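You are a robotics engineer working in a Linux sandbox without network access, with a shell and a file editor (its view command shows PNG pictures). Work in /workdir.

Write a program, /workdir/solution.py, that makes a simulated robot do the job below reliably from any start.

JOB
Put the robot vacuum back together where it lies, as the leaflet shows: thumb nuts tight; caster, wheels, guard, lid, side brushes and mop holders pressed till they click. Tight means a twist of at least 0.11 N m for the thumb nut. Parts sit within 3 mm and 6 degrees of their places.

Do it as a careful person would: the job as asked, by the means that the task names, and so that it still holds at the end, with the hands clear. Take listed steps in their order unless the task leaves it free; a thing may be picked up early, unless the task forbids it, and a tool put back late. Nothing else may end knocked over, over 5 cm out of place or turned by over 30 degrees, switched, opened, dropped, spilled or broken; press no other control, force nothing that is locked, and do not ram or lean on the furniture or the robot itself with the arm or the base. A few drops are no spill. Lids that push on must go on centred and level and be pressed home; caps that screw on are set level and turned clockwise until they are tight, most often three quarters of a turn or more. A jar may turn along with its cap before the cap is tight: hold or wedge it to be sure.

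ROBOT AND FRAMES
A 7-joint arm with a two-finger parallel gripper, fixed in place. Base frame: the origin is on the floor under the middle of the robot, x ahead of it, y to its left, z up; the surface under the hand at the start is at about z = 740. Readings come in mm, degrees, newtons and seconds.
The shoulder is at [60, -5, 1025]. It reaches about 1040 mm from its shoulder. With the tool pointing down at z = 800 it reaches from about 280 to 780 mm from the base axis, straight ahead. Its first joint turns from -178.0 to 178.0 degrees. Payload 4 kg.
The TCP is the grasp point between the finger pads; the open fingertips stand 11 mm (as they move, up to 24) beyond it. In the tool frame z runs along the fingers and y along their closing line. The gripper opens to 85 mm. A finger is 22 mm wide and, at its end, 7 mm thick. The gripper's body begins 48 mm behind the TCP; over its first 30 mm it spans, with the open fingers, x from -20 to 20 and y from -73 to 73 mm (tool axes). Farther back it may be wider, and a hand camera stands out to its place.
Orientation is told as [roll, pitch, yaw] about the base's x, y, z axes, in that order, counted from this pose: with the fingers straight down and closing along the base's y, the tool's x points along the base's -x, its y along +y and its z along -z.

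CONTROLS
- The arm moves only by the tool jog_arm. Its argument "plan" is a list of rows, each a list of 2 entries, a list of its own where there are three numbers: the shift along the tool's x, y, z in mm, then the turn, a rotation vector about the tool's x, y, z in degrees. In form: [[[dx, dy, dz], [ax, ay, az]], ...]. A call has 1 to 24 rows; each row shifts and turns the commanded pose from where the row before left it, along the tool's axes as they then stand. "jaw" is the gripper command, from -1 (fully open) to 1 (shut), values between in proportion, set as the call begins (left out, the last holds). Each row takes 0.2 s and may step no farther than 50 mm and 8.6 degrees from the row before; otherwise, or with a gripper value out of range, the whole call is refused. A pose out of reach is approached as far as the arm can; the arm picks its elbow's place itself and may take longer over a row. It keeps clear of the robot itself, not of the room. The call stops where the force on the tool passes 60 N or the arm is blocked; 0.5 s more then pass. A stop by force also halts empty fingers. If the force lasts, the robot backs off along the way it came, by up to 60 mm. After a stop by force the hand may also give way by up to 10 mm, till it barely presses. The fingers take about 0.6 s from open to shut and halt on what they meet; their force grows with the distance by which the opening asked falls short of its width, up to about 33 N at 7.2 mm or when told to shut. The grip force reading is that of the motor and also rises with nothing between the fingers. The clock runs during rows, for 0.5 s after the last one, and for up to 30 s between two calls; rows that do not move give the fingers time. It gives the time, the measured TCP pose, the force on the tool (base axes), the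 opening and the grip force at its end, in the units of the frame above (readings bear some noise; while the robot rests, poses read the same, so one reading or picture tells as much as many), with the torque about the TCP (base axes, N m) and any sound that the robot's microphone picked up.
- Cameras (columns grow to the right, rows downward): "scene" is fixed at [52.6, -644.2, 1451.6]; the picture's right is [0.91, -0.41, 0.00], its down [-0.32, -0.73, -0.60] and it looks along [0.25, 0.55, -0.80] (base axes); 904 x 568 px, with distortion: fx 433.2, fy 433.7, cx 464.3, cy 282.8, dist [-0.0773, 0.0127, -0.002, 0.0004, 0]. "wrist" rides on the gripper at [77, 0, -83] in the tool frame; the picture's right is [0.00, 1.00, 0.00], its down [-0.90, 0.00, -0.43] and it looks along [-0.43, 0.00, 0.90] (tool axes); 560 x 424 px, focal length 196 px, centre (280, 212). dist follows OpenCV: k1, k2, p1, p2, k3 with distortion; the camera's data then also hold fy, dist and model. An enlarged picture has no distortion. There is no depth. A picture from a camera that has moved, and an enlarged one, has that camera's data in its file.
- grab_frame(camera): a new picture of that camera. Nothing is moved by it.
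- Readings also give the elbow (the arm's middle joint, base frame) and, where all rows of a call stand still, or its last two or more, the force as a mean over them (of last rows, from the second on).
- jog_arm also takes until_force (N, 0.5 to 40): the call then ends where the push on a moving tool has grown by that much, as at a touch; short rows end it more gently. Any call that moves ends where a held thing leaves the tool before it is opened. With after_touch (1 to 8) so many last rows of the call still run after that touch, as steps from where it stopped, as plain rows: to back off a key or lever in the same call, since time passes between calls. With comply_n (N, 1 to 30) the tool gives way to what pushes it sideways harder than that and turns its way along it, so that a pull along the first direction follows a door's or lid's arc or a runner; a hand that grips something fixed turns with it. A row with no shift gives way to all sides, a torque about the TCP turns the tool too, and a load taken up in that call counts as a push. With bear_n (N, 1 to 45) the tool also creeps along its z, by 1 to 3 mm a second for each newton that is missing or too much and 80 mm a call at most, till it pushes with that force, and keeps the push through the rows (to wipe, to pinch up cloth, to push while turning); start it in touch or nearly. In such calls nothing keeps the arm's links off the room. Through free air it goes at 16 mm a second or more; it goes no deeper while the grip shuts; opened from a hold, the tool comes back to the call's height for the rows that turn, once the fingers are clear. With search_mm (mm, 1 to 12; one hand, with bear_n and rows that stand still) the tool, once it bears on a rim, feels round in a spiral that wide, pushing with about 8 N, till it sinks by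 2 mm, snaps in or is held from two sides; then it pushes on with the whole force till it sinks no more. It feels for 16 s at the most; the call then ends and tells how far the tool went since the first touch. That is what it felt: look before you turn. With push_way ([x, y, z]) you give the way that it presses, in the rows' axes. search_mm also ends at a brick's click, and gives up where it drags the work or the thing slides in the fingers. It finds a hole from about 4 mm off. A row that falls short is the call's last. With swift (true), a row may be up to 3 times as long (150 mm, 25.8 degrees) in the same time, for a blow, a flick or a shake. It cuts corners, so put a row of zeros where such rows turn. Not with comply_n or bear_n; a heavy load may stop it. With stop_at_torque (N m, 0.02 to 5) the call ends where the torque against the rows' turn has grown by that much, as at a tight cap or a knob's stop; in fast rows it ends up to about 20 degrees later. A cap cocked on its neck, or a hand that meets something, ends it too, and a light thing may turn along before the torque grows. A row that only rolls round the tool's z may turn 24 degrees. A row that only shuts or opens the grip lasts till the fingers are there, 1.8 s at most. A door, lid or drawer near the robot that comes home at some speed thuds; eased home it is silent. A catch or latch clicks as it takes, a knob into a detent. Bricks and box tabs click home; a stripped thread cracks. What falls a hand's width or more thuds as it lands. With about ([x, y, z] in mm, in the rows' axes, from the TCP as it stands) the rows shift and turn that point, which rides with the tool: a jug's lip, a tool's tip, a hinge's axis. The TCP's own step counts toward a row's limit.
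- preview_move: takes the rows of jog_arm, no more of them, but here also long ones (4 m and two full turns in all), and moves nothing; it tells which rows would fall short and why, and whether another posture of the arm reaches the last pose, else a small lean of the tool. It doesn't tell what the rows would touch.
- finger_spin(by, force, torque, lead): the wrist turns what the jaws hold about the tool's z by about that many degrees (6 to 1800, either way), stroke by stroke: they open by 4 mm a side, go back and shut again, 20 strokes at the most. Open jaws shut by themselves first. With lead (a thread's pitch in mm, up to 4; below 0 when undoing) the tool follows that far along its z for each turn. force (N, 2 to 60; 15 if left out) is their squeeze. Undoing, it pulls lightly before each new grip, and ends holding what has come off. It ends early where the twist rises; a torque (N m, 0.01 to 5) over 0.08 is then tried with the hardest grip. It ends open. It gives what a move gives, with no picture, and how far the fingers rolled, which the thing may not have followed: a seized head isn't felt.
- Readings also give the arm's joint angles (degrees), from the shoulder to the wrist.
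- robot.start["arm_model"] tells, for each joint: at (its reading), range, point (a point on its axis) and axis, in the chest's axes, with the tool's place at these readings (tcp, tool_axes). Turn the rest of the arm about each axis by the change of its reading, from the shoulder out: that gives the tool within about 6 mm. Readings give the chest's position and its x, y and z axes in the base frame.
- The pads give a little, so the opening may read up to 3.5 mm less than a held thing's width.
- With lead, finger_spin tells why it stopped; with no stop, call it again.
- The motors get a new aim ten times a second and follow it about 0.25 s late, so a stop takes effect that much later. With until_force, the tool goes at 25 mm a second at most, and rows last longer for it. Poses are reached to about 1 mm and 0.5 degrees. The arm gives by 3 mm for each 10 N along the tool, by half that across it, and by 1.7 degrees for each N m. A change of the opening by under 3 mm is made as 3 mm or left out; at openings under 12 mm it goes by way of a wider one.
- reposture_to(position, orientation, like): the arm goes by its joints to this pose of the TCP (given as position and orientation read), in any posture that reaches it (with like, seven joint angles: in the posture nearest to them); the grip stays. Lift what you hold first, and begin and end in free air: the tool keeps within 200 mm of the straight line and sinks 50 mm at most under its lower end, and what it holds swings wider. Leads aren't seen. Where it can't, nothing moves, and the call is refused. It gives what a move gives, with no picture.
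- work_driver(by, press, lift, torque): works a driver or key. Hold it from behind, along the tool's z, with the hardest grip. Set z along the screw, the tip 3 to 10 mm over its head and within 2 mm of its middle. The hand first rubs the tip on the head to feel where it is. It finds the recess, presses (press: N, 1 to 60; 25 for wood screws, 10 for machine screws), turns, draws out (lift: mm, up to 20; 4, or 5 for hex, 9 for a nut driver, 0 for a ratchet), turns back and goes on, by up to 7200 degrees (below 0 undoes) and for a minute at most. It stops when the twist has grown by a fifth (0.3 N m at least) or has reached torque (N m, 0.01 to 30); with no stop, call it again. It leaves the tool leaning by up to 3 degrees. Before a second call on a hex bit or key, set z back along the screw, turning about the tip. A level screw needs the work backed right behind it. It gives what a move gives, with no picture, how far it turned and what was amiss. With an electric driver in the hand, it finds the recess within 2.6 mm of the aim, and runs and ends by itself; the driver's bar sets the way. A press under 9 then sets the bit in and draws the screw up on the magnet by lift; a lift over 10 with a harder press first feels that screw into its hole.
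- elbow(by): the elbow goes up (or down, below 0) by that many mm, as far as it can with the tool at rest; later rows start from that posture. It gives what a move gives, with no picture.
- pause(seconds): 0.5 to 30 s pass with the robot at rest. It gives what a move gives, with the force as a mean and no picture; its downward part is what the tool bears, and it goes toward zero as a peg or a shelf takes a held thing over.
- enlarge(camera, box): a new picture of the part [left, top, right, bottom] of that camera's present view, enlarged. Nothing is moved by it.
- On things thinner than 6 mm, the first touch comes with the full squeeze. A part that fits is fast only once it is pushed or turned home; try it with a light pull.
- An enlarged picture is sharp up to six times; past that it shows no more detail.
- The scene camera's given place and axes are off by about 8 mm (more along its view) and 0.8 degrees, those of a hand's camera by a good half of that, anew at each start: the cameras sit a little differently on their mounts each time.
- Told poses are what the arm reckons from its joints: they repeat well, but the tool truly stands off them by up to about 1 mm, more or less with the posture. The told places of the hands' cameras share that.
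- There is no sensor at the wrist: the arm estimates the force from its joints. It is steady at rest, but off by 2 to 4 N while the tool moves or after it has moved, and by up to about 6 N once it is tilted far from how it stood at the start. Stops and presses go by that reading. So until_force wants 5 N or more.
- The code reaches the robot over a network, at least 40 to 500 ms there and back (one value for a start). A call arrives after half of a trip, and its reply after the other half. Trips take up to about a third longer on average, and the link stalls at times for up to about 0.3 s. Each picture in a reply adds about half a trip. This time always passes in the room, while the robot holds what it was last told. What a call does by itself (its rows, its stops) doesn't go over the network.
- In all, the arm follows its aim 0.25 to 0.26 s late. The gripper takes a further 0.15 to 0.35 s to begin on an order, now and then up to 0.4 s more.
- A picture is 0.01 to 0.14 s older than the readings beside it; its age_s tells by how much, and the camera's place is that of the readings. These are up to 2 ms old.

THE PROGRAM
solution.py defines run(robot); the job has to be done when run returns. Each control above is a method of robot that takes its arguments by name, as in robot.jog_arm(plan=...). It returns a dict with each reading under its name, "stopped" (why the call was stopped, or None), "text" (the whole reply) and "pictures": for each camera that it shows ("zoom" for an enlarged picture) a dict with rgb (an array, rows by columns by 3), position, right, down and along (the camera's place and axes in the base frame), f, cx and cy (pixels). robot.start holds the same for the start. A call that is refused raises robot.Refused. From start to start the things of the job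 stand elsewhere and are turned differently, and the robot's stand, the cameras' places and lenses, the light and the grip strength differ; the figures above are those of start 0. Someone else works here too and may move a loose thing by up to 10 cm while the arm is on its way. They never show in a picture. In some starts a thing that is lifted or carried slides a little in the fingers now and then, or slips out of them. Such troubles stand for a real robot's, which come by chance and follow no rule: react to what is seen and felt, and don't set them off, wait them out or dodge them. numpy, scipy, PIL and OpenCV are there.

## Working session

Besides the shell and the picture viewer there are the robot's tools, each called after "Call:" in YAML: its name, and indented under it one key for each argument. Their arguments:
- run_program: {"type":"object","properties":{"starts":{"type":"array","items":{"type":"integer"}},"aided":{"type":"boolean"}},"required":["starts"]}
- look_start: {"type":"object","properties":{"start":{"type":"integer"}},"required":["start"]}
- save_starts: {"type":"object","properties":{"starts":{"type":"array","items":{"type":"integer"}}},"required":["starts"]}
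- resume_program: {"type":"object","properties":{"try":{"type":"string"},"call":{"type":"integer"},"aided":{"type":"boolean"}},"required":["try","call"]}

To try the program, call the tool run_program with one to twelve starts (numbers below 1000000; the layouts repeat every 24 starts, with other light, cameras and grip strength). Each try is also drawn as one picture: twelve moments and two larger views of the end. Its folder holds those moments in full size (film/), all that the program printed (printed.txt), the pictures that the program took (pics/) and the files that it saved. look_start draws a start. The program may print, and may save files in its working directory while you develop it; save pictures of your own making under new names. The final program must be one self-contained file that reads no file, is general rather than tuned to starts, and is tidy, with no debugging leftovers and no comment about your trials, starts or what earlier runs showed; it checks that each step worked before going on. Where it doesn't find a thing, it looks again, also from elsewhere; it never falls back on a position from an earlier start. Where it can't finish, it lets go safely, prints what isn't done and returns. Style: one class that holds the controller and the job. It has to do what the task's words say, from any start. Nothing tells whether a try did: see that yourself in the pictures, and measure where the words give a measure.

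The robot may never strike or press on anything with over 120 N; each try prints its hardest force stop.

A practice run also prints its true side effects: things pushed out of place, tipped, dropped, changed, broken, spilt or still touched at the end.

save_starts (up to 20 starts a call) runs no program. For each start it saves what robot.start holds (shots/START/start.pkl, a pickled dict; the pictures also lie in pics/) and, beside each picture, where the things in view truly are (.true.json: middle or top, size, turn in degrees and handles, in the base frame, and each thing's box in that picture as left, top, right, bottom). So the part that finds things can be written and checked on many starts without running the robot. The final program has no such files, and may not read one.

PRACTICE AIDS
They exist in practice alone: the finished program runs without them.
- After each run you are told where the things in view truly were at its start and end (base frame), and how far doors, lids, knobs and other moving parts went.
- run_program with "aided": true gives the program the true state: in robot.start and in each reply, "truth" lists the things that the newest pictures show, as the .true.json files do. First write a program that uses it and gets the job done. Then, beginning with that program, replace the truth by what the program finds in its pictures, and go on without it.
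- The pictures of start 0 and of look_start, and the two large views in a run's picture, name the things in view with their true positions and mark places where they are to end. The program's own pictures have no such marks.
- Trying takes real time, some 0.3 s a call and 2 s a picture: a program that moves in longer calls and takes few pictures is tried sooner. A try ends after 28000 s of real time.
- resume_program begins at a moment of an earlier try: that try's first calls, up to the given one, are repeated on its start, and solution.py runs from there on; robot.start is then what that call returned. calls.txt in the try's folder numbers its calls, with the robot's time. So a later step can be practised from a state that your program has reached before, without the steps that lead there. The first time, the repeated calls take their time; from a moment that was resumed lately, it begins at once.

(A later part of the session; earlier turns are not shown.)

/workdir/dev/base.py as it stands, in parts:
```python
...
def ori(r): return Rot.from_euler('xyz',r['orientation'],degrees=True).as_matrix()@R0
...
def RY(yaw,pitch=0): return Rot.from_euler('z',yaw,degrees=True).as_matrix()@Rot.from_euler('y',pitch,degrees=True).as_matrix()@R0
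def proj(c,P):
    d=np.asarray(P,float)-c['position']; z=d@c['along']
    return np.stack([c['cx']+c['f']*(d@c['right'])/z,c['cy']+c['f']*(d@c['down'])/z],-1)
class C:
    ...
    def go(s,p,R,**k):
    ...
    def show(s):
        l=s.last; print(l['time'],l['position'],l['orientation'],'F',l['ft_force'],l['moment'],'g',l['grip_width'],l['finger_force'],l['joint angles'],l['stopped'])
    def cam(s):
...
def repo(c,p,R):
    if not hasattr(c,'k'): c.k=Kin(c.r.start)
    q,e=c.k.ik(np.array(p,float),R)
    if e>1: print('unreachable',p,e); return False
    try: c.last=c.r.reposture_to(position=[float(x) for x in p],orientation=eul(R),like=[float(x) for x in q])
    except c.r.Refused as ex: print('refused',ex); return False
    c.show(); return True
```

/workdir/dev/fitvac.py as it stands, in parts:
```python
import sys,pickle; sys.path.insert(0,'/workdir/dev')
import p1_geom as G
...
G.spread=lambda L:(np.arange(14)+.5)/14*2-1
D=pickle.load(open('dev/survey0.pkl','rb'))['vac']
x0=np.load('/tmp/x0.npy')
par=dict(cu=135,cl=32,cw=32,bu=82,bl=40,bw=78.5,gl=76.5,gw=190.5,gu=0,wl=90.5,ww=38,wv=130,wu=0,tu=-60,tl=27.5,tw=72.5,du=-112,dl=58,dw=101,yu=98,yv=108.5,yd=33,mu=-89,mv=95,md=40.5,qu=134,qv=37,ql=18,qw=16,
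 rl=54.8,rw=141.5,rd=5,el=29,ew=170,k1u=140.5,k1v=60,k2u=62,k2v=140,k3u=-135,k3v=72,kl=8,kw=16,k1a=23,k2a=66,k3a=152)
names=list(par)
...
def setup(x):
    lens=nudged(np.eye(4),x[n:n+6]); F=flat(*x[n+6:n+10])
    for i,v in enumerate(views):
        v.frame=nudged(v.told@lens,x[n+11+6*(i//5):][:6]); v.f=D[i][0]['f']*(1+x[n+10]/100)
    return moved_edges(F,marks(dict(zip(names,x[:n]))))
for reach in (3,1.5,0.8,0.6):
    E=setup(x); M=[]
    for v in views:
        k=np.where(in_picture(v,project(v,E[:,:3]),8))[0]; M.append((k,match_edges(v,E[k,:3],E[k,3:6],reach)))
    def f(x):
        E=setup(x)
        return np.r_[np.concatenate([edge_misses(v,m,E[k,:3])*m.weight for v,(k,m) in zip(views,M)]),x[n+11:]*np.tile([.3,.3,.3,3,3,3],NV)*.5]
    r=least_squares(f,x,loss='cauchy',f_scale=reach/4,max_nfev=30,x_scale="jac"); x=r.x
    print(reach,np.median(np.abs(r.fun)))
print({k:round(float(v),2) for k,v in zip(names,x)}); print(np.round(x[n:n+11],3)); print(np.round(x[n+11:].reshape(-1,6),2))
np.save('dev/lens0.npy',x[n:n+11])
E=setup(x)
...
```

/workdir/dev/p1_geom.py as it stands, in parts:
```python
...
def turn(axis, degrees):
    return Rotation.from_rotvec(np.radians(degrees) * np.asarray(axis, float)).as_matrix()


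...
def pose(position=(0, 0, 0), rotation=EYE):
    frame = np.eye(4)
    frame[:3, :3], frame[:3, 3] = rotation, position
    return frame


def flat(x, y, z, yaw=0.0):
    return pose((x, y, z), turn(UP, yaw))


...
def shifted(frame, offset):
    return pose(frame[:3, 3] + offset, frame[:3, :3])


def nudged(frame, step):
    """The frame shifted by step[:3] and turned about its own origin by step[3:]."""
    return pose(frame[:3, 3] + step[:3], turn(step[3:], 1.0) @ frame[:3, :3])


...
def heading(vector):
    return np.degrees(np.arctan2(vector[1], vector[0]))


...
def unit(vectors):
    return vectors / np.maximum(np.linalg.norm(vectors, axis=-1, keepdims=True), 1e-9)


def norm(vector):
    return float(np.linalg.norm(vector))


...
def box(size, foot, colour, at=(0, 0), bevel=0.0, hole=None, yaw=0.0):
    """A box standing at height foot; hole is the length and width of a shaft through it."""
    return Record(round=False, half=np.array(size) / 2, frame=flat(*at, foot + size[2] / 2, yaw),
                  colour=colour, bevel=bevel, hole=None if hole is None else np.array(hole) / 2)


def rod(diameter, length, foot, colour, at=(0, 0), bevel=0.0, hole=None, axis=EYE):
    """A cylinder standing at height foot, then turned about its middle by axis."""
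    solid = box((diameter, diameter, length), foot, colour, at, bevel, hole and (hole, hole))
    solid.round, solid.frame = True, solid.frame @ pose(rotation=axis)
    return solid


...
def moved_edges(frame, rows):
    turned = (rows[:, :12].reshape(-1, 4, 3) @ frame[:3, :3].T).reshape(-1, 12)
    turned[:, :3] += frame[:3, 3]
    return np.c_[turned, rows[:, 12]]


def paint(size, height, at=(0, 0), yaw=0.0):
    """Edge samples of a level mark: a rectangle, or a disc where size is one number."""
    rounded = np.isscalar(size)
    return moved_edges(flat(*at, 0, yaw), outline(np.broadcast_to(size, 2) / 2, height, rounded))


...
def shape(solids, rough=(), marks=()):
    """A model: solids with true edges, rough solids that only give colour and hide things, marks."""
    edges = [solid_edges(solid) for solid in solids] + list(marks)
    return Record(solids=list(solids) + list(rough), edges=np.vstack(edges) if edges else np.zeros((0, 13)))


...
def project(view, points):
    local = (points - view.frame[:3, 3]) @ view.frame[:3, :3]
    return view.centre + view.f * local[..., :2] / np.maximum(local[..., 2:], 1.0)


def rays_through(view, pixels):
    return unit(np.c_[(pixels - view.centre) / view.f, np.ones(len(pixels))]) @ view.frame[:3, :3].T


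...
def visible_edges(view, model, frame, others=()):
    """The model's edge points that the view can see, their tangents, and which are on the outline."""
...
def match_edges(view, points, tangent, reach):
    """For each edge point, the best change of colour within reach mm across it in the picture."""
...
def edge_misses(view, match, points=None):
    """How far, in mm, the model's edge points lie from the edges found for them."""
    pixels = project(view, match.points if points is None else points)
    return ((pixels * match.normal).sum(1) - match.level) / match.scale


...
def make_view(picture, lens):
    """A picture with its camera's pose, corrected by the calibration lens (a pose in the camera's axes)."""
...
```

View /tmp/m.png

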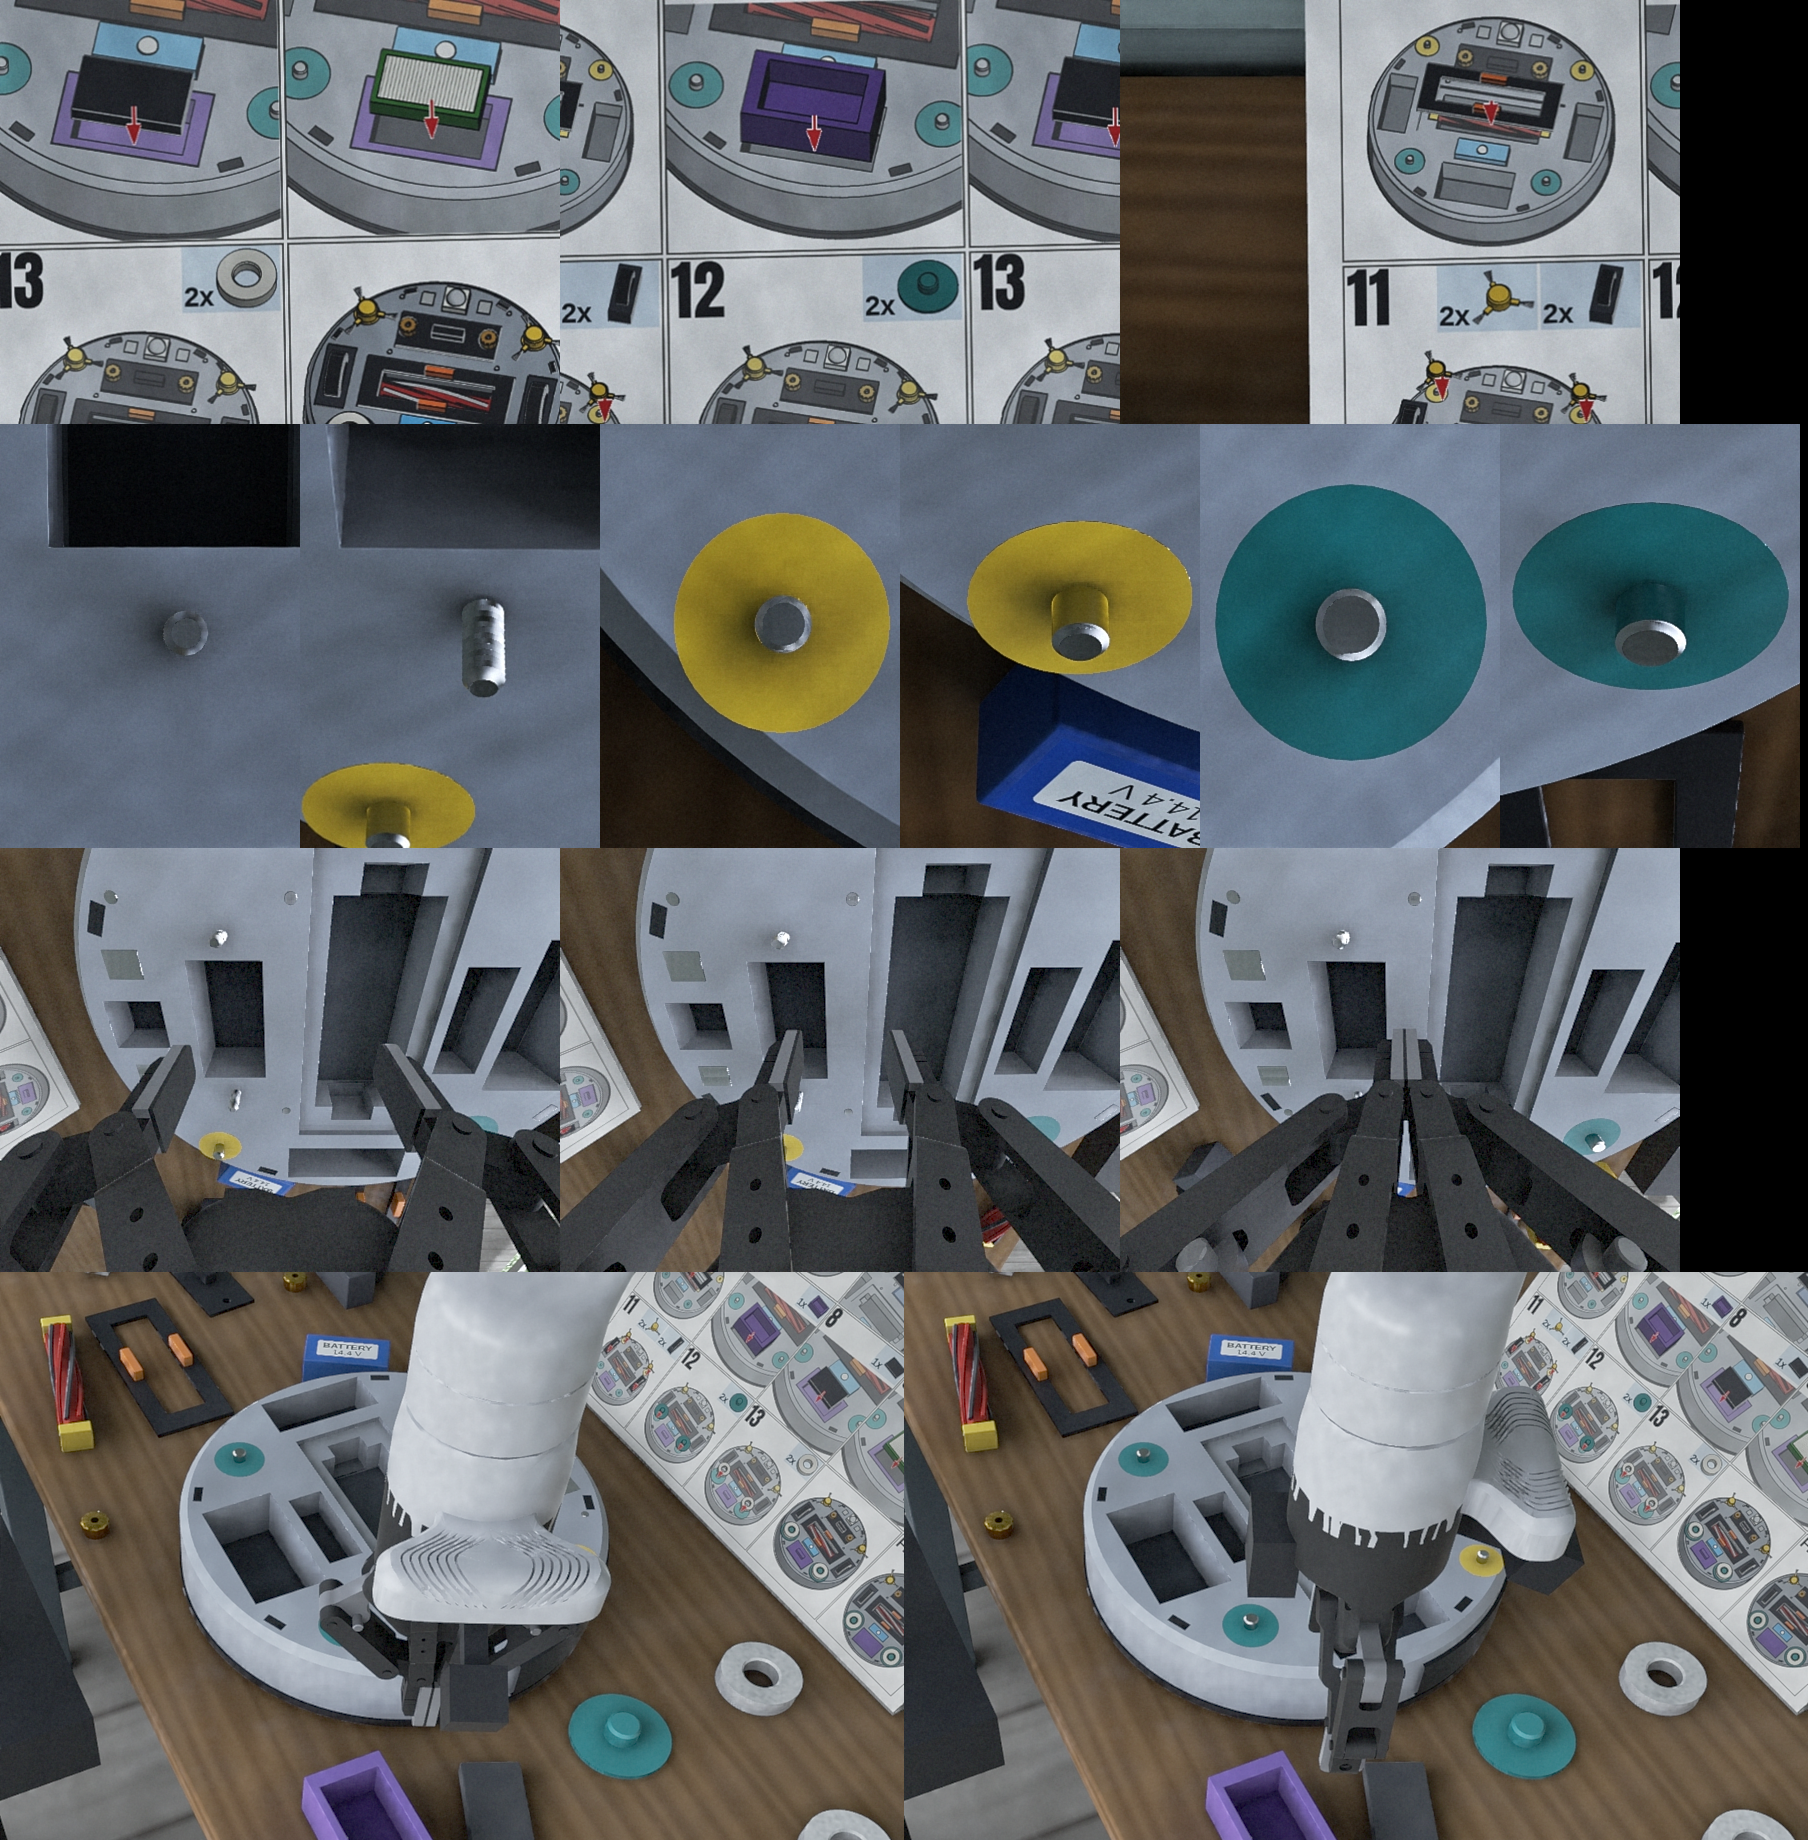

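```bash
cd /workdir; python3 - <<'E'
s=open('dev/fitvac.py').read()
s=s.replace("['vac']\n","['vac']+pickle.load(open('dev/survey1.pkl','rb'))['vac']\n",1)
s=s.replace('max_nfev=30','max_nfev=8').replace("rd=5,el=29,ew=170","rd=3.9,el=29,ew=168").replace("kl=8,","kl=6.3,").replace("cl=32,cw=32","cl=31.2,cw=31.2").replace("tl=27.5","tl=27.2").replace("bl=40","bl=39.3").replace("gw=190.5","gw=191.6").replace("yd=33","yd=32")
s=s.replace("for reach in (3,1.5,0.8,0.6)","x[n:n+6]=[-2.3,1,-8,-.16,.2,.05]\nfor reach in (4,2,0.9,0.6)")
s=s[:s.index("E=setup(x)\nfor i,")]
s+='''
E=setup(x); import collections; r=collections.defaultdict(list)
for v,(k,m) in zip(views,M):
    e=edge_misses(v,m,E[k,:3])
    for a,b,w in zip(k,e,m.weight):
        if w>.5: r[a//14].append(b)
print([(int(a),round(float(np.median(b)),2)) for a,b in sorted(r.items()) if abs(np.median(b))>.1])
'''
open('dev/fitvac.py','w').write(s)
E
time python3 dev/fitvac.py
```

```text
4 0.49913249688150746
2 0.328410449186231
0.9 0.1267315153284757
0.6 0.1130391621617263
{'cu': 209.78, 'cl': 48.76, 'cw': 48.47, 'bu': 127.07, 'bl': 61.2, 'bw': 121.95, 'gl': 118.24, 'gw': 297.18, 'gu': -0.43, 'wl': 140.66, 'ww': 58.19, 'wv': 201.91, 'wu': -0.03, 'tu': -92.33, 'tl': 42.15, 'tw': 112.26, 'du': -173.32, 'dl': 89.87, 'dw': 156.74, 'yu': 152.74, 'yv': 168.62, 'yd': 49.75, 'mu': -138.11, 'mv': 147.67, 'md': 62.56, 'qu': 208.44, 'qv': 57.17, 'ql': 27.34, 'qw': 24.96, 'rl': 85.12, 'rw': 218.28, 'rd': 5.76, 'el': -136781888.12, 'ew': 667110088.0, 'k1u': 218.57, 'k1v': 92.78, 'k2u': 96.6, 'k2v': 216.87, 'k3u': -209.44, 'k3v': 111.37, 'kl': 9.63, 'kw': 24.03, 'k1a': 23.09, 'k2a': 66.09, 'k3a': 152.07}
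[-3.26800e+00  4.25340e+01 -1.66129e+02 -7.90000e-02  2.00000e-01
  9.00000e-02  4.30604e+02 -7.94360e+01  8.02941e+02 -1.42000e-01
  4.50000e-02]
[[-1.300e-01  3.400e-01 -7.000e-02  3.000e-02 -2.000e-02  1.000e-02]
 [-2.400e-01 -5.700e-01  9.000e-02  5.000e-02 -5.000e-02 -2.000e-02]
 [ 5.800e-01  1.900e-01 -3.900e-01  8.000e-02 -1.100e-01  1.000e-02]
 [ 1.700e-01  3.000e-02 -1.600e-01 -1.000e-02 -1.500e-01 -4.000e-02]
 [ 2.000e-01  5.500e-01 -2.000e-02  3.000e-02 -5.000e-02 -1.000e-02]
 [ 9.000e-02  4.000e-01 -1.300e-01  1.000e-02  2.000e-02  1.000e-02]
 [ 7.000e-02  2.500e-01  7.700e-01  0.000e+00 -1.000e-02 -2.000e-02]
 [-3.000e-01 -1.080e+00 -3.600e-01 -0.000e+00 -1.000e-01  1.000e-02]
 [-8.500e-01 -4.200e-01 -5.800e-01 -9.000e-02 -1.200e-01  0.000e+00]
 [ 1.000e-01 -5.700e-01 -4.000e-02 -6.000e-02 -3.000e-02 -1.000e-02]
 [-9.700e-01  7.000e-02  7.373e+01  1.000e-02 -3.000e-02  1.000e-02]
 [ 1.400e-01  6.022e+01  3.650e+00 -4.000e-02  1.000e-02  1.000e-02]
 [ 1.300e-01 -5.927e+01  4.000e+00  4.000e-02 -0.000e+00 -1.000e-02]
 [ 5.807e+01 -6.700e-01  4.390e+00 -0.000e+00 -5.000e-02  1.000e-02]
 [-3.012e+01  1.500e-01  3.400e+00  3.000e-02 -8.000e-02  1.000e-02]
 [ 3.800e-01  6.100e-01 -5.534e+01 -1.000e-02 -2.000e-02  1.000e-02]
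 [ 4.464e+01  4.748e+01 -5.373e+01 -1.100e+00  4.500e-01 -8.000e-02]
 [ 4.262e+01 -4.507e+01 -5.516e+01  6.900e-01  4.300e-01  5.000e-02]
 [-3.142e+01 -4.277e+01 -5.540e+01  4.500e-01 -4.000e-01  2.000e-02]
 [-3.599e+01  4.528e+01 -5.539e+01 -7.200e-01 -1.100e+00  1.000e-02]]
[]
real	0m32.226s
user	0m36.547s
sys	0m2.495s
```

```bash
cd /workdir; python3 - <<'E'
s=open('dev/fitvac.py').read()
a=s.index("    r=least_squares(f"); b=s.index("print({k:")
s=s[:a]+'''    r0=f(x); J=np.array([f(x+d)-r0 for d in np.eye(len(x))*1e-3]).T/1e-3; dx=np.zeros(len(x))
    for it in range(6):
        w=1/(1+((r0+J@dx)/(reach/4))**2)**2*.1; w[-6*NV:]=1
        dx=-np.linalg.solve(J.T*w@J+1e-5*np.eye(len(x)),J.T*w@r0)
    x=x+dx; print(reach,np.median(np.abs(f(x))))
'''+s[b:]
s=s.replace("(4,2,0.9,0.6)","(4,3,2,1.2,0.8,0.6)").replace("import sys,pickle;","import sys,pickle,numpy; numpy.set_printoptions(suppress=True,linewidth=150);").replace("print(np.round(x[n+11:].reshape(-1,6),2))","print(np.round(x[n+11:].reshape(-1,12),2))")
open('dev/fitvac.py','w').write(s)
E
time python3 dev/fitvac.py
```

```text
4 0.15879152338344532
3 0.12652468384762852
2 0.11662157298597278
1.2 0.10705412570963718
0.8 0.09891946899399631
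0.6 0.09520002587984874
{'cu': 132.12, 'cl': 30.75, 'cw': 30.65, 'bu': 80.07, 'bl': 38.62, 'bw': 76.84, 'gl': 74.41, 'gw': 187.14, 'gu': -0.24, 'wl': 88.65, 'ww': 36.74, 'wv': 127.15, 'wu': 0.04, 'tu': -58.09, 'tl': 26.6, 'tw': 70.79, 'du': -109.11, 'dl': 56.68, 'dw': 98.81, 'yu': 96.1, 'yv': 106.03, 'yd': 31.42, 'mu': -86.9, 'mv': 92.98, 'md': 39.49, 'qu': 131.3, 'qv': 35.98, 'ql': 17.16, 'qw': 15.74, 'rl': 53.58, 'rw': 137.53, 'rd': 3.78, 'el': 29.0, 'ew': 164.76, 'k1u': 137.64, 'k1v': 58.38, 'k2u': 60.9, 'k2v': 136.53, 'k3u': -131.83, 'k3v': 70.14, 'kl': 6.13, 'kw': 15.2, 'k1a': 23.08, 'k2a': 66.1, 'k3a': 152.03}
[ -2.216  -0.468  -1.339  -0.093   0.219  -0.021 430.218 -79.462 806.249  -0.029  -0.011]
[[-0.01 -0.09 -0.14  0.02 -0.02  0.01 -0.19  0.18 -0.02 -0.   -0.01 -0.  ]
 [ 0.17  0.04 -0.07  0.04 -0.04  0.   -0.27  0.22 -0.2  -0.02 -0.1  -0.05]
 [-0.15  0.2  -0.02  0.03 -0.04 -0.02  0.23  0.05  0.09 -0.01  0.04  0.02]
 [-0.2  -0.    0.2  -0.02 -0.06 -0.   -0.27 -0.49  0.02  0.03 -0.05  0.01]
 [-0.01  0.03 -0.04 -0.02 -0.09  0.    0.08  0.05 -0.07 -0.03 -0.01 -0.01]
 [ 0.01 -0.02 -0.26 -0.01  0.    0.01  0.43  0.19  0.38  0.01 -0.01 -0.03]
 [-0.16 -0.25 -0.03  0.01  0.01  0.01  0.02 -0.04 -0.03  0.   -0.04  0.01]
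 [ 0.05 -0.01 -0.04  0.01 -0.05  0.01  0.23  0.1   0.22 -0.02 -0.01  0.  ]
 [ 0.17  0.17  0.03 -0.01 -0.04 -0.01  0.03 -0.05 -0.07 -0.   -0.02  0.01]
 [-0.04 -0.33  0.02  0.03 -0.01  0.02 -0.1   0.07  0.06 -0.01 -0.03  0.02]]
[(8, 0.15)]
real	0m11.973s
user	0m13.273s
sys	0m1.008s
```

```bash
cd /workdir; cat > dev/fitparts.py <<'E'
import sys,pickle,numpy; numpy.set_printoptions(suppress=True,linewidth=150); sys.path.insert(0,'/workdir/dev')
import p1_geom as G
from p1_geom import *
from PIL import Image
G.spread=lambda L:(np.arange(24)+.5)/24*2-1
D=pickle.load(open('dev/survey0.pkl','rb'))
x0=np.load('dev/lens0.npy'); lens=nudged(np.eye(4),x0[:6])
SIDE=turn((0,1,0),90)
def P(**k): return k
def lay(x,y,h,yaw,c): return flat(x,y,740+h,yaw)@pose((-c,0,0),SIDE)
M={
'battery':(P(l=76,w=38,h=30,b=1.,ll=56,lw=22),lambda p:shape([box((p.l,p.w,p.h),0,0,bevel=p.b)],marks=[paint((p.ll,p.lw),p.h)]),flat(507,142,740,-31)),
'cover':(P(l=126,w=50,h=3,hl=36,hw=10,hh=12,b=1.,hx=51,hd=7.5),lambda p:shape([box((p.l,p.w,p.h),0,0),box((p.hl,p.hw,p.hh),p.h,0,bevel=p.b)],marks=[paint(p.hd,p.h,(s*p.hx,0)) for s in(1,-1)]),flat(446,338,740,-84)),
'roller':(P(e=14,w=28,h=28,x=75,b=1.),lambda p:shape([box((p.e,p.w,p.h),0,0,(s*p.x,0),bevel=p.b) for s in(1,-1)],[rod(27,136,14-68,0,axis=SIDE)]),flat(266,226,740,-103)),
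'guard':(P(l=186,w=74,h=4,il=132,iw=42,tl=36,tw=10,th=12,ty=26,b=1.),lambda p:shape([box((p.l,p.w,p.h),0,0,hole=(p.il,p.iw))]+[box((p.tl,p.tw,p.th),p.h,0,(0,s*p.ty),bevel=p.b) for s in(1,-1)]),flat(353,226,740,-89)),
'nut':(P(d=22,h=12,i=6.5),lambda p:shape([rod(p.d,p.h,0,0,hole=p.i)]),flat(524,286,740)),
'caster':(P(l=30,w=30,h=30,b=1.),lambda p:shape([box((p.l,p.w,p.h),0,0,bevel=p.b)],[rod(22,11,30,0)]),lay(355,393,15,-130,20.5)),
'wheel':(P(l=36,w=88,h=30,b=1.,d=56,t=20,c=34,hd=38,ht=21),lambda p:shape([box((p.l,p.w,p.h),0,0,bevel=p.b),rod(p.d,p.t,p.c-p.t/2,0,axis=SIDE),rod(p.hd,p.ht,p.c-p.ht/2,0,axis=SIDE)]),lay(584,274,18,0,31)),
'cassette':(P(l=98,w=56,h=40,il=74.6,iw=42.6,b=.5),lambda p:shape([box((p.l,p.w,p.h),0,0,hole=(p.il,p.iw),bevel=p.b)]),flat(296,-310,740,-91)),
'foam':(P(l=74,w=42,h=12,b=1.),lambda p:shape([box((p.l,p.w,p.h),0,0,bevel=p.b)]),flat(389,-320,740,67)),
'pleated':(P(l=74,w=42,h=14,b=1.,ll=67,lw=35),lambda p:shape([box((p.l,p.w,p.h),0,0,bevel=p.b)],marks=[paint((p.ll,p.lw),p.h)]),flat(333,-450,740,-5)),
'pad':(P(d=58,h=14,i=25),lambda p:shape([rod(p.d,p.h,0,0,hole=p.i)]),flat(585,-442,740)),
'cartridge':(P(l=70,w=26,h=30,b=1.,d=14,ch=1.),lambda p:shape([box((p.l,p.w,p.h),0,0,bevel=p.b)],marks=[paint(p.d,p.h+p.ch)]),flat(392,-608,740,-56)),
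'holder':(P(d=70,h=4,k=24,kh=14,b=2.),lambda p:shape([rod(p.d,p.h,0,0),rod(p.k,p.kh,p.h,0,bevel=p.b)]),None),
'brush':(P(d=26,h=16,b=2.),lambda p:shape([rod(p.d,p.h,0,0,bevel=p.b)]),flat(481,-561,740)),
'lid':(P(l=98,w=56,h=3,hl=40,hw=12,hh=14,b=1.),lambda p:shape([box((p.l,p.w,p.h),0,0),box((p.hl,p.hw,p.hh),p.h,0,bevel=p.b)]),None)}
def back(v,uv,z):
    r=rays_through(v,np.array([uv],float))[0]; o=v.frame[:3,3]; return o+r*(z-o[2])/r[2]
tiles=[]
for n in sys.argv[1:]:
    par,mk,F0=M[n]; views=[make_view(e[0],lens) for e in D[n]]; base=[v.frame for v in views]
    if n=='holder': F0=flat(*back(views[0],(228/.65,(1245-1100)/.65),744)[:2],740)
    if n=='lid':
        a=back(views[0],(73/.65,78/.65),743); b=back(views[0],(284/.65,121/.65),743); c=back(views[0],(258/.65,239/.65),743); F0=flat(*((a+c)/2)[:2],740,heading(b-a)); print(norm(b-a),norm(c-b))
    names=list(par); k=len(names); x=np.r_[list(par.values()),np.zeros(3+3*len(views))]; xi=x.copy()
    def setup(x):
        for i,v in enumerate(views): v.frame=shifted(base[i],x[k+3+3*i:][:3])
        return mk(Record(**dict(zip(names,x)))),nudged(F0,np.r_[x[k:k+2],0,0,0,x[k+2]])
    def allpts(v,m,F):
        rows=moved_edges(F,m.edges); core,tangent,first,second,bevel=np.split(rows,[3,6,9,12],axis=1)
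        sight=unit(v.frame[:3,3]-core); facing=np.c_[(first*sight).sum(1),(second*sight).sum(1)]; limb=~first.any(1); rim=limb|(facing.min(1)<.08)
        across=unit(np.cross(tangent,sight)); across*=np.where(limb,1,np.sign((across*(first+second)).sum(1)))[:,None]
        return core+bevel*np.where(rim[:,None],across,unit(first+second))
    for reach in (3,3,2,2,1.2,.8,.6):
        m,F=setup(x); S=[]
        for v in views:
            p,t,rim=visible_edges(v,m,F); A=allpts(v,m,F); idx=np.array([np.argmin(((A-q)**2).sum(1)) for q in p]); mm=match_edges(v,p,t,reach); mm.weight*=np.where(rim,1,.6); S.append((idx,mm))
        def f(x):
            m,F=setup(x); return np.concatenate([edge_misses(v,mm,allpts(v,m,F)[i]) for v,(i,mm) in zip(views,S)])
        W=np.concatenate([mm.weight for i,mm in S]); pr=np.r_[np.ones(k)*.1,.01,.01,.01,np.ones(3*len(views))*10]
        r0=f(x); J=np.array([f(x+d)-r0 for d in np.eye(len(x))*1e-3]).T/1e-3; dx=np.zeros(len(x))
        for it in range(6):
            w=W/(1+((r0+J@dx)/(reach/3))**2)**2
            dx=-np.linalg.solve(J.T*w@J+np.diag(pr),J.T*w@r0+pr*(x-xi))
        x=x+dx
    m,F=setup(x)
    print(n,{a:round(float(b),2) for a,b in zip(names,x)},np.round(x[k:k+3],2),'res',np.median(np.abs(f(x))[W>.3]).round(3),np.round(F[:3,3],1))
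    v=views[1]; im=((v.rgb/255)**.7*255).astype('uint8')
    for q in project(v,visible_edges(v,m,F)[0]): cv2.circle(im,tuple(((q-.5)*16).astype(int)),16,(255,0,255),-1,shift=4)
    tiles.append(cv2.resize(im,(392,297),interpolation=cv2.INTER_AREA))
while len(tiles)%4: tiles.append(tiles[0]*0)
Image.fromarray(np.vstack([np.hstack(tiles[i:i+4]) for i in range(0,len(tiles),4)])).save('/tmp/m.png')
E
time python3 dev/fitparts.py battery cover roller guard nut caster wheel cassette foam pleated pad cartridge holder brush lid
```

```text
battery {'l': 76.28, 'w': 38.1, 'h': 30.38, 'b': 1.59, 'll': 54.73, 'lw': 20.92} [-0.21 -0.1  -0.07] res 0.055 [506.8 141.9 740. ]
cover {'l': 125.82, 'w': 49.31, 'h': 4.06, 'hl': 40.17, 'hw': 12.27, 'hh': 11.47, 'b': 1.82, 'hx': 51.03, 'hd': 7.45} [-0.14 -0.21 -0.16] res 0.121 [445.9 337.8 740. ]
roller {'e': 12.62, 'w': 28.18, 'h': 22.64, 'x': 75.91, 'b': 1.75} [0.39 0.47 0.34] res 0.115 [266.4 226.5 740. ]
guard {'l': 185.51, 'w': 73.21, 'h': 4.69, 'il': 134.87, 'iw': 39.1, 'tl': 36.62, 'tw': 9.6, 'th': 11.83, 'ty': 24.53, 'b': 2.13} [ 0.62  0.07 -0.11] res 0.121 [353.6 226.1 740. ]
nut {'d': 22.01, 'h': 12.25, 'i': 6.39} [0.06 0.31 0.  ] res 0.145 [524.1 286.3 740. ]
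caster {'l': 30.33, 'w': 30.27, 'h': 30.28, 'b': 1.72} [0.02 0.32 0.03] res 0.027 [368.2 409.  755. ]
wheel {'l': 35.85, 'w': 88.27, 'h': 30.27, 'b': 1.63, 'd': 58.67, 't': 18.11, 'c': 32.84, 'hd': 37.5, 'ht': 20.73} [-0.5   0.48 -0.  ] res 0.084 [552.5 274.5 758. ]
cassette {'l': 98.12, 'w': 56.07, 'h': 40.46, 'il': 75.23, 'iw': 43.85, 'b': 0.88} [0.4  1.01 0.21] res 0.094 [ 296.4 -309.   740. ]
foam {'l': 74.45, 'w': 42.4, 'h': 12.59, 'b': 2.13} [-0.17  1.2   0.13] res 0.067 [ 388.8 -318.8  740. ]
pleated {'l': 74.22, 'w': 42.22, 'h': 14.74, 'b': 2.21, 'll': 66.26, 'lw': 34.24} [0.   0.43 0.43] res 0.031 [ 333.  -449.6  740. ]
pad {'d': 58.89, 'h': 12.58, 'i': 25.38} [0.39 0.71 0.  ] res 0.068 [ 585.4 -441.3  740. ]
cartridge {'l': 70.37, 'w': 26.33, 'h': 32.26, 'b': 1.8, 'd': 13.86, 'ch': 0.7} [0.66 1.   0.29] res 0.038 [ 392.7 -607.   740. ]
holder {'d': 72.66, 'h': 3.53, 'k': 24.06, 'kh': 12.23, 'b': 1.33} [-0.65  0.53  0.  ] res 0.111 [ 483.5 -432.6  740. ]
brush {'d': 27.24, 'h': 15.88, 'b': 1.77} [0.24 0.67 0.  ] res 0.119 [ 481.2 -560.3  740. ]
98.48137122969474 56.268528532588405
lid {'l': 97.44, 'w': 55.96, 'h': 7.17, 'hl': 39.46, 'hw': 12.31, 'hh': 11.48, 'b': 1.84} [-0.14 -0.07 -0.26] res 0.089 [ 287.  -542.6  740. ]
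real	0m7.773s
user	0m8.353s
sys	0m0.207s
```

View /tmp/m.png

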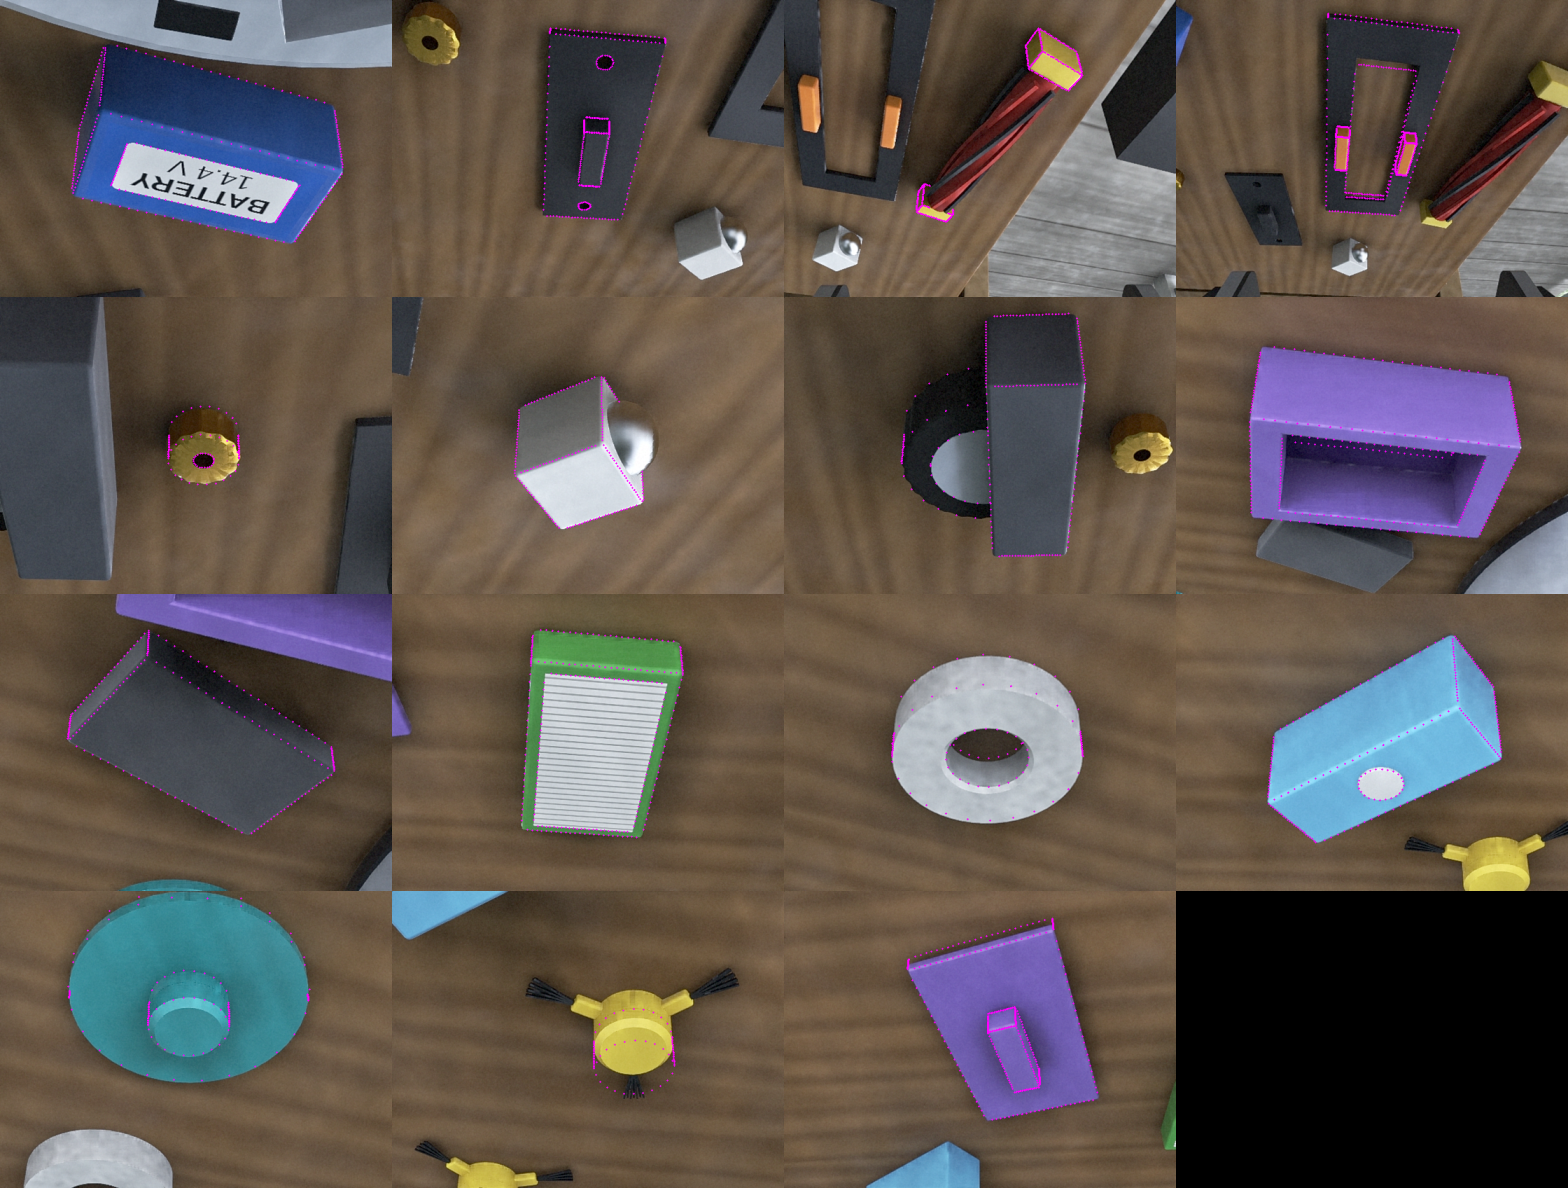

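```bash
cd /workdir; python3 - <<'E'
s=open('dev/fitparts.py').read()
s=s.replace("P(e=14,w=28,h=28,x=75,b=1.),lambda p:shape([box((p.e,p.w,p.h),0,0,","P(e=12,w=28,h=23,x=76,b=1.5,f=0.),lambda p:shape([box((p.e,p.w,p.h),p.f,0,")
s=s.replace("P(l=98,w=56,h=3,hl=40,hw=12,hh=14,b=1.),lambda p:shape([box((p.l,p.w,p.h),0,0),box((p.hl,p.hw,p.hh),p.h,0,bevel=p.b)])","P(l=98,w=56,h=3,hl=40,hw=12,hh=12,b=1.5,f=4),lambda p:shape([box((p.l,p.w,p.h),p.f,0),box((p.hl,p.hw,p.hh),p.h+p.f,0,bevel=p.b)])")
s=s.replace("""    v=views[1]; im=((v.rgb/255)**.7*255).astype('uint8')
    for q in project(v,visible_edges(v,m,F)[0]): cv2.circle(im,tuple(((q-.5)*16).astype(int)),16,(255,0,255),-1,shift=4)
    tiles.append(cv2.resize(im,(392,297),interpolation=cv2.INTER_AREA))""","""    for v in views:
      im=((v.rgb/255)**.7*255).astype('uint8')
      for q in project(v,visible_edges(v,m,F)[0]): cv2.circle(im,tuple(((q-.5)*16).astype(int)),12,(255,0,255),-1,shift=4)
      tiles.append(cv2.resize(im,(448,339),interpolation=cv2.INTER_AREA))""")
open('dev/fitparts.py','w').write(s)
E
python3 dev/fitparts.py roller brush lid
```

```text
roller {'e': 12.14, 'w': 28.03, 'h': 21.97, 'x': 76.02, 'b': 1.12, 'f': 0.44} [0.42 0.45 0.35] res 0.104 [266.4 226.5 740. ]
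brush {'d': 27.24, 'h': 15.88, 'b': 1.77} [0.24 0.67 0.  ] res 0.119 [ 481.2 -560.3  740. ]
98.48137122969474 56.268528532588405
lid {'l': 97.73, 'w': 55.92, 'h': 3.42, 'hl': 39.74, 'hw': 12.37, 'hh': 11.7, 'b': 2.09, 'f': 3.74} [-0.02 -0.03 -0.24] res 0.085 [ 287.1 -542.5  740. ]
```

View /tmp/m.png

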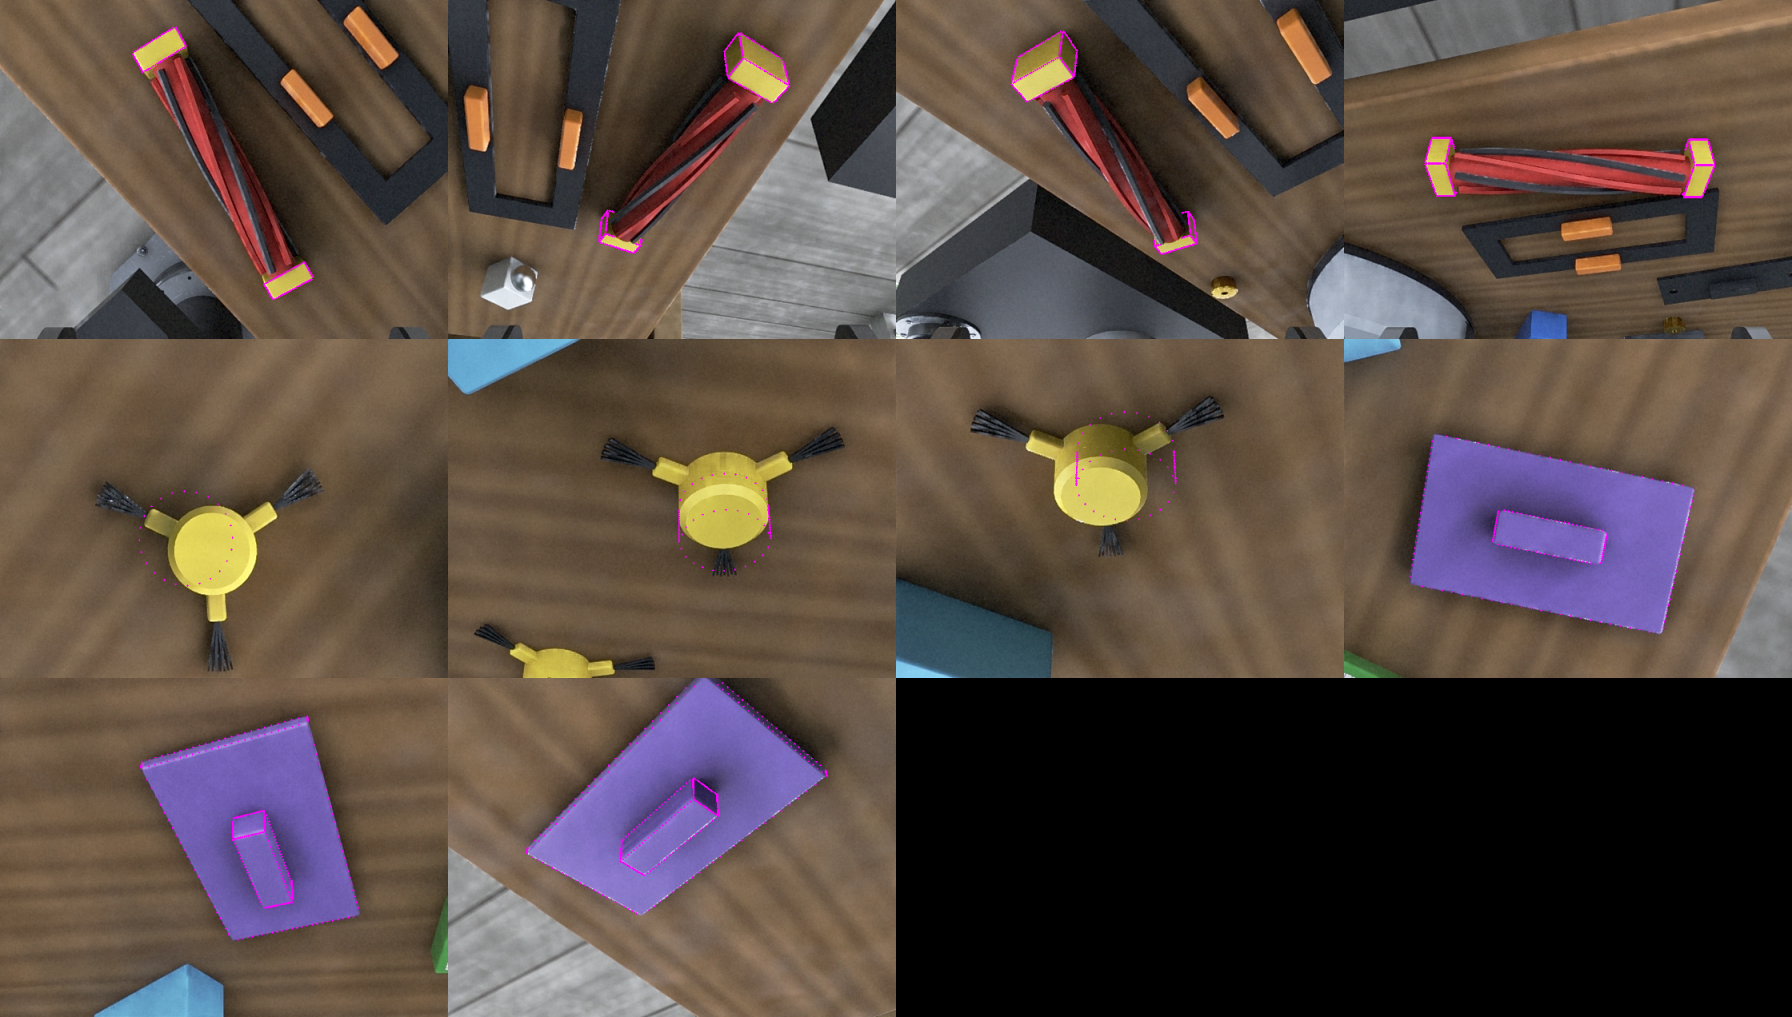

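```bash
cd /workdir; cat > solution.py <<'E'
import sys; sys.path.insert(0,'/workdir/dev')
from base import *
np.set_printoptions(suppress=True,precision=2,linewidth=160)
def run(robot):
    c=C(robot); c.show=lambda:0
    def err(p,R,tag):
        l=c.last; print(tag,l['time'],np.array(l['position'])-p,Rot.from_matrix(ori(l)@R.T).as_rotvec(degrees=True),l['ft_force'],l['moment'],l['joint angles'])
    repo(c,[480,-80,900],RY(180))
    for P,yaw in (([510,-80,880],90),([320,-80,880],180),([430,47,880],270)):
        P=np.array(P,float); R=RY(yaw)
        c.go(P,R); err(P,R,'move')
        for i in range(2): c.last=robot.pause(seconds=0.5); err(P,R,' pause')
        for i in range(4): c.go(P,R); err(P,R,' corr')
        for i in range(3):
            P=P-[0,0,3]; c.last=robot.jog_arm(plan=[[[0,0,3],[0,0,0]]]); err(P,R,' down')
        for i in range(2):
            P=P-[0,0,6]; c.last=robot.jog_arm(plan=[[[0,0,1],[0,0,0]]]*6,until_force=8); err(P,R,' downf')
        for i in range(6):
            P=P+R@[0.2,0,0]; c.last=robot.jog_arm(plan=[[[0.2,0,0],[0,0,0]]]); err(P,R,' side')
        c.last=robot.jog_arm(plan=[[[0,0,0],[0,0,0]]]*3); err(P,R,' still')
    print('.'*1400)
E
```

```text
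(no output)
```

Call:
run_program:
  starts: [0]
  aided: true

```text
start 0: the program ran to its end; ended at 67 s after 58 calls; force stops 0; side effects: none; picture: runs/008_start0/film.png
truly, at the start (base frame, mm): robot vacuum middle [430.0, -80.0, 780.0], turned -90.0 degrees; battery pack middle [507.0, 142.0, 755.0], turned -31.0 degrees; battery cover middle [446.0, 338.0, 747.0], turned -84.0 degrees; brush roller middle [266.0, 226.0, 754.0], turned -103.0 degrees; water cartridge middle [392.0, -608.0, 756.0], turned -56.0 degrees; dust cassette middle [296.0, -310.0, 760.0], turned -91.0 degrees; foam filter middle [389.0, -320.0, 746.0], turned 67.0 degrees; pleated filter middle [333.0, -450.0, 747.0], turned -5.0 degrees; mop pad middle [626.0, -300.0, 747.0], turned -157.0 degrees; mop pad middle [585.0, -442.0, 747.0], turned 56.0 degrees; thumb nut middle [229.0, 49.0, 746.0], turned -86.0 degrees; thumb nut middle [524.0, 286.0, 746.0], turned 52.0 degrees; ball caster middle [355.0, 393.0, 755.0], turned -130.0 degrees; drive wheel middle [697.0, 163.0, 758.0], turned 22.0 degrees; drive wheel middle [584.0, 274.0, 758.0], turned 0.0 degrees; roller guard middle [353.0, 226.0, 748.0], turned -89.0 degrees
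truly, at the end (base frame, mm): robot vacuum middle [430.0, -80.0, 780.0], turned -90.0 degrees; battery pack middle [507.0, 142.0, 755.0], turned -31.0 degrees; battery cover middle [446.0, 338.0, 747.0], turned -84.0 degrees; brush roller middle [266.0, 226.0, 754.0], turned -103.0 degrees; water cartridge middle [392.0, -608.0, 756.0], turned -56.0 degrees; dust cassette middle [296.0, -310.0, 760.0], turned -91.0 degrees; foam filter middle [389.0, -320.0, 746.0], turned 67.0 degrees; pleated filter middle [333.0, -450.0, 747.0], turned -5.0 degrees; mop pad middle [626.0, -300.0, 747.0], turned -157.0 degrees; mop pad middle [585.0, -442.0, 747.0], turned 56.0 degrees; thumb nut middle [229.0, 49.0, 746.0], turned -86.0 degrees; ball caster middle [355.0, 393.0, 755.0], turned -130.0 degrees; drive wheel middle [697.0, 163.0, 758.0], turned 22.0 degrees; drive wheel middle [584.0, 274.0, 758.0], turned 0.0 degrees; roller guard middle [353.0, 226.0, 748.0], turned -89.0 degrees; side brush middle [481.0, -561.0, 748.0], turned 10.0 degrees
 0.4] [0.1, 0.7, 1.4] [-0.14, 0.06, 0.07] [-9.8, 25.4, -22.1, 115.0, 13.5, 42.3, 69.8]
 downf 61.6 [-0.8  0.4 -0.3] [0.2 0.2 0.4] [-2.2, -0.4, -1.0] [0.07, -0.26, 0.07] [-9.3, 26.0, -21.8, 115.4, 14.0, 41.3, 69.3]
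 side 62.3 [-0.3 -0.1  0.2] [0.2 0.2 0.4] [-1.8, 0.2, -0.7] [-0.02, -0.24, 0.03] [-9.4, 26.0, -21.9, 115.3, 14.0, 41.4, 69.4]
 side 63.1 [-0.3 -0.2  0.2] [0.2 0.2 0.4] [-1.8, 0.2, -0.6] [-0.03, -0.25, 0.03] [-9.4, 26.0, -21.9, 115.3, 14.0, 41.4, 69.4]
 side 63.8 [-0.4 -0.4  0.2] [0.2 0.2 0.4] [-1.8, 0.1, -0.6] [-0.03, -0.25, 0.04] [-9.4, 26.0, -21.9, 115.3, 14.0, 41.4, 69.4]
 side 64.6 [-0.3 -0.7  0.2] [0.2 0.2 0.4] [-1.8, 0.1, -0.6] [-0.03, -0.25, 0.03] [-9.4, 26.0, -21.9, 115.3, 14.0, 41.4, 69.4]
 side 65.3 [-0.6  0.1  0.1] [0.2 0.2 0.4] [-0.6, -0.4, -0.1] [0.03, -0.11, -0.03] [-9.3, 26.0, -21.9, 115.3, 14.0, 41.3, 69.3]
 side 66.1 [-0.4 -0.5  0.2] [0.2 0.2 0.4] [-0.4, 0.3, -0.1] [-0.06, -0.1, -0.04] [-9.3, 26.0, -21.9, 115.3, 14.0, 41.3, 69.3]
 still 67.2 [-0.4 -0.5  0.1] [0.2 0.2 0.4] [-0.4, 0.3, -0.1] [-0.06, -0.09, -0.05] [-9.3, 26.0, -21.9, 115.3, 14.0, 41.3, 69.3]
........................................................................................................................................................................................................................................................................................................................................................................................................................................................................................................................................................................................................................................................................................................................................................................................................................................................................................................................................................................................................................................................................................................................................................................................................................................................................................................................................................................................................................................................
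```

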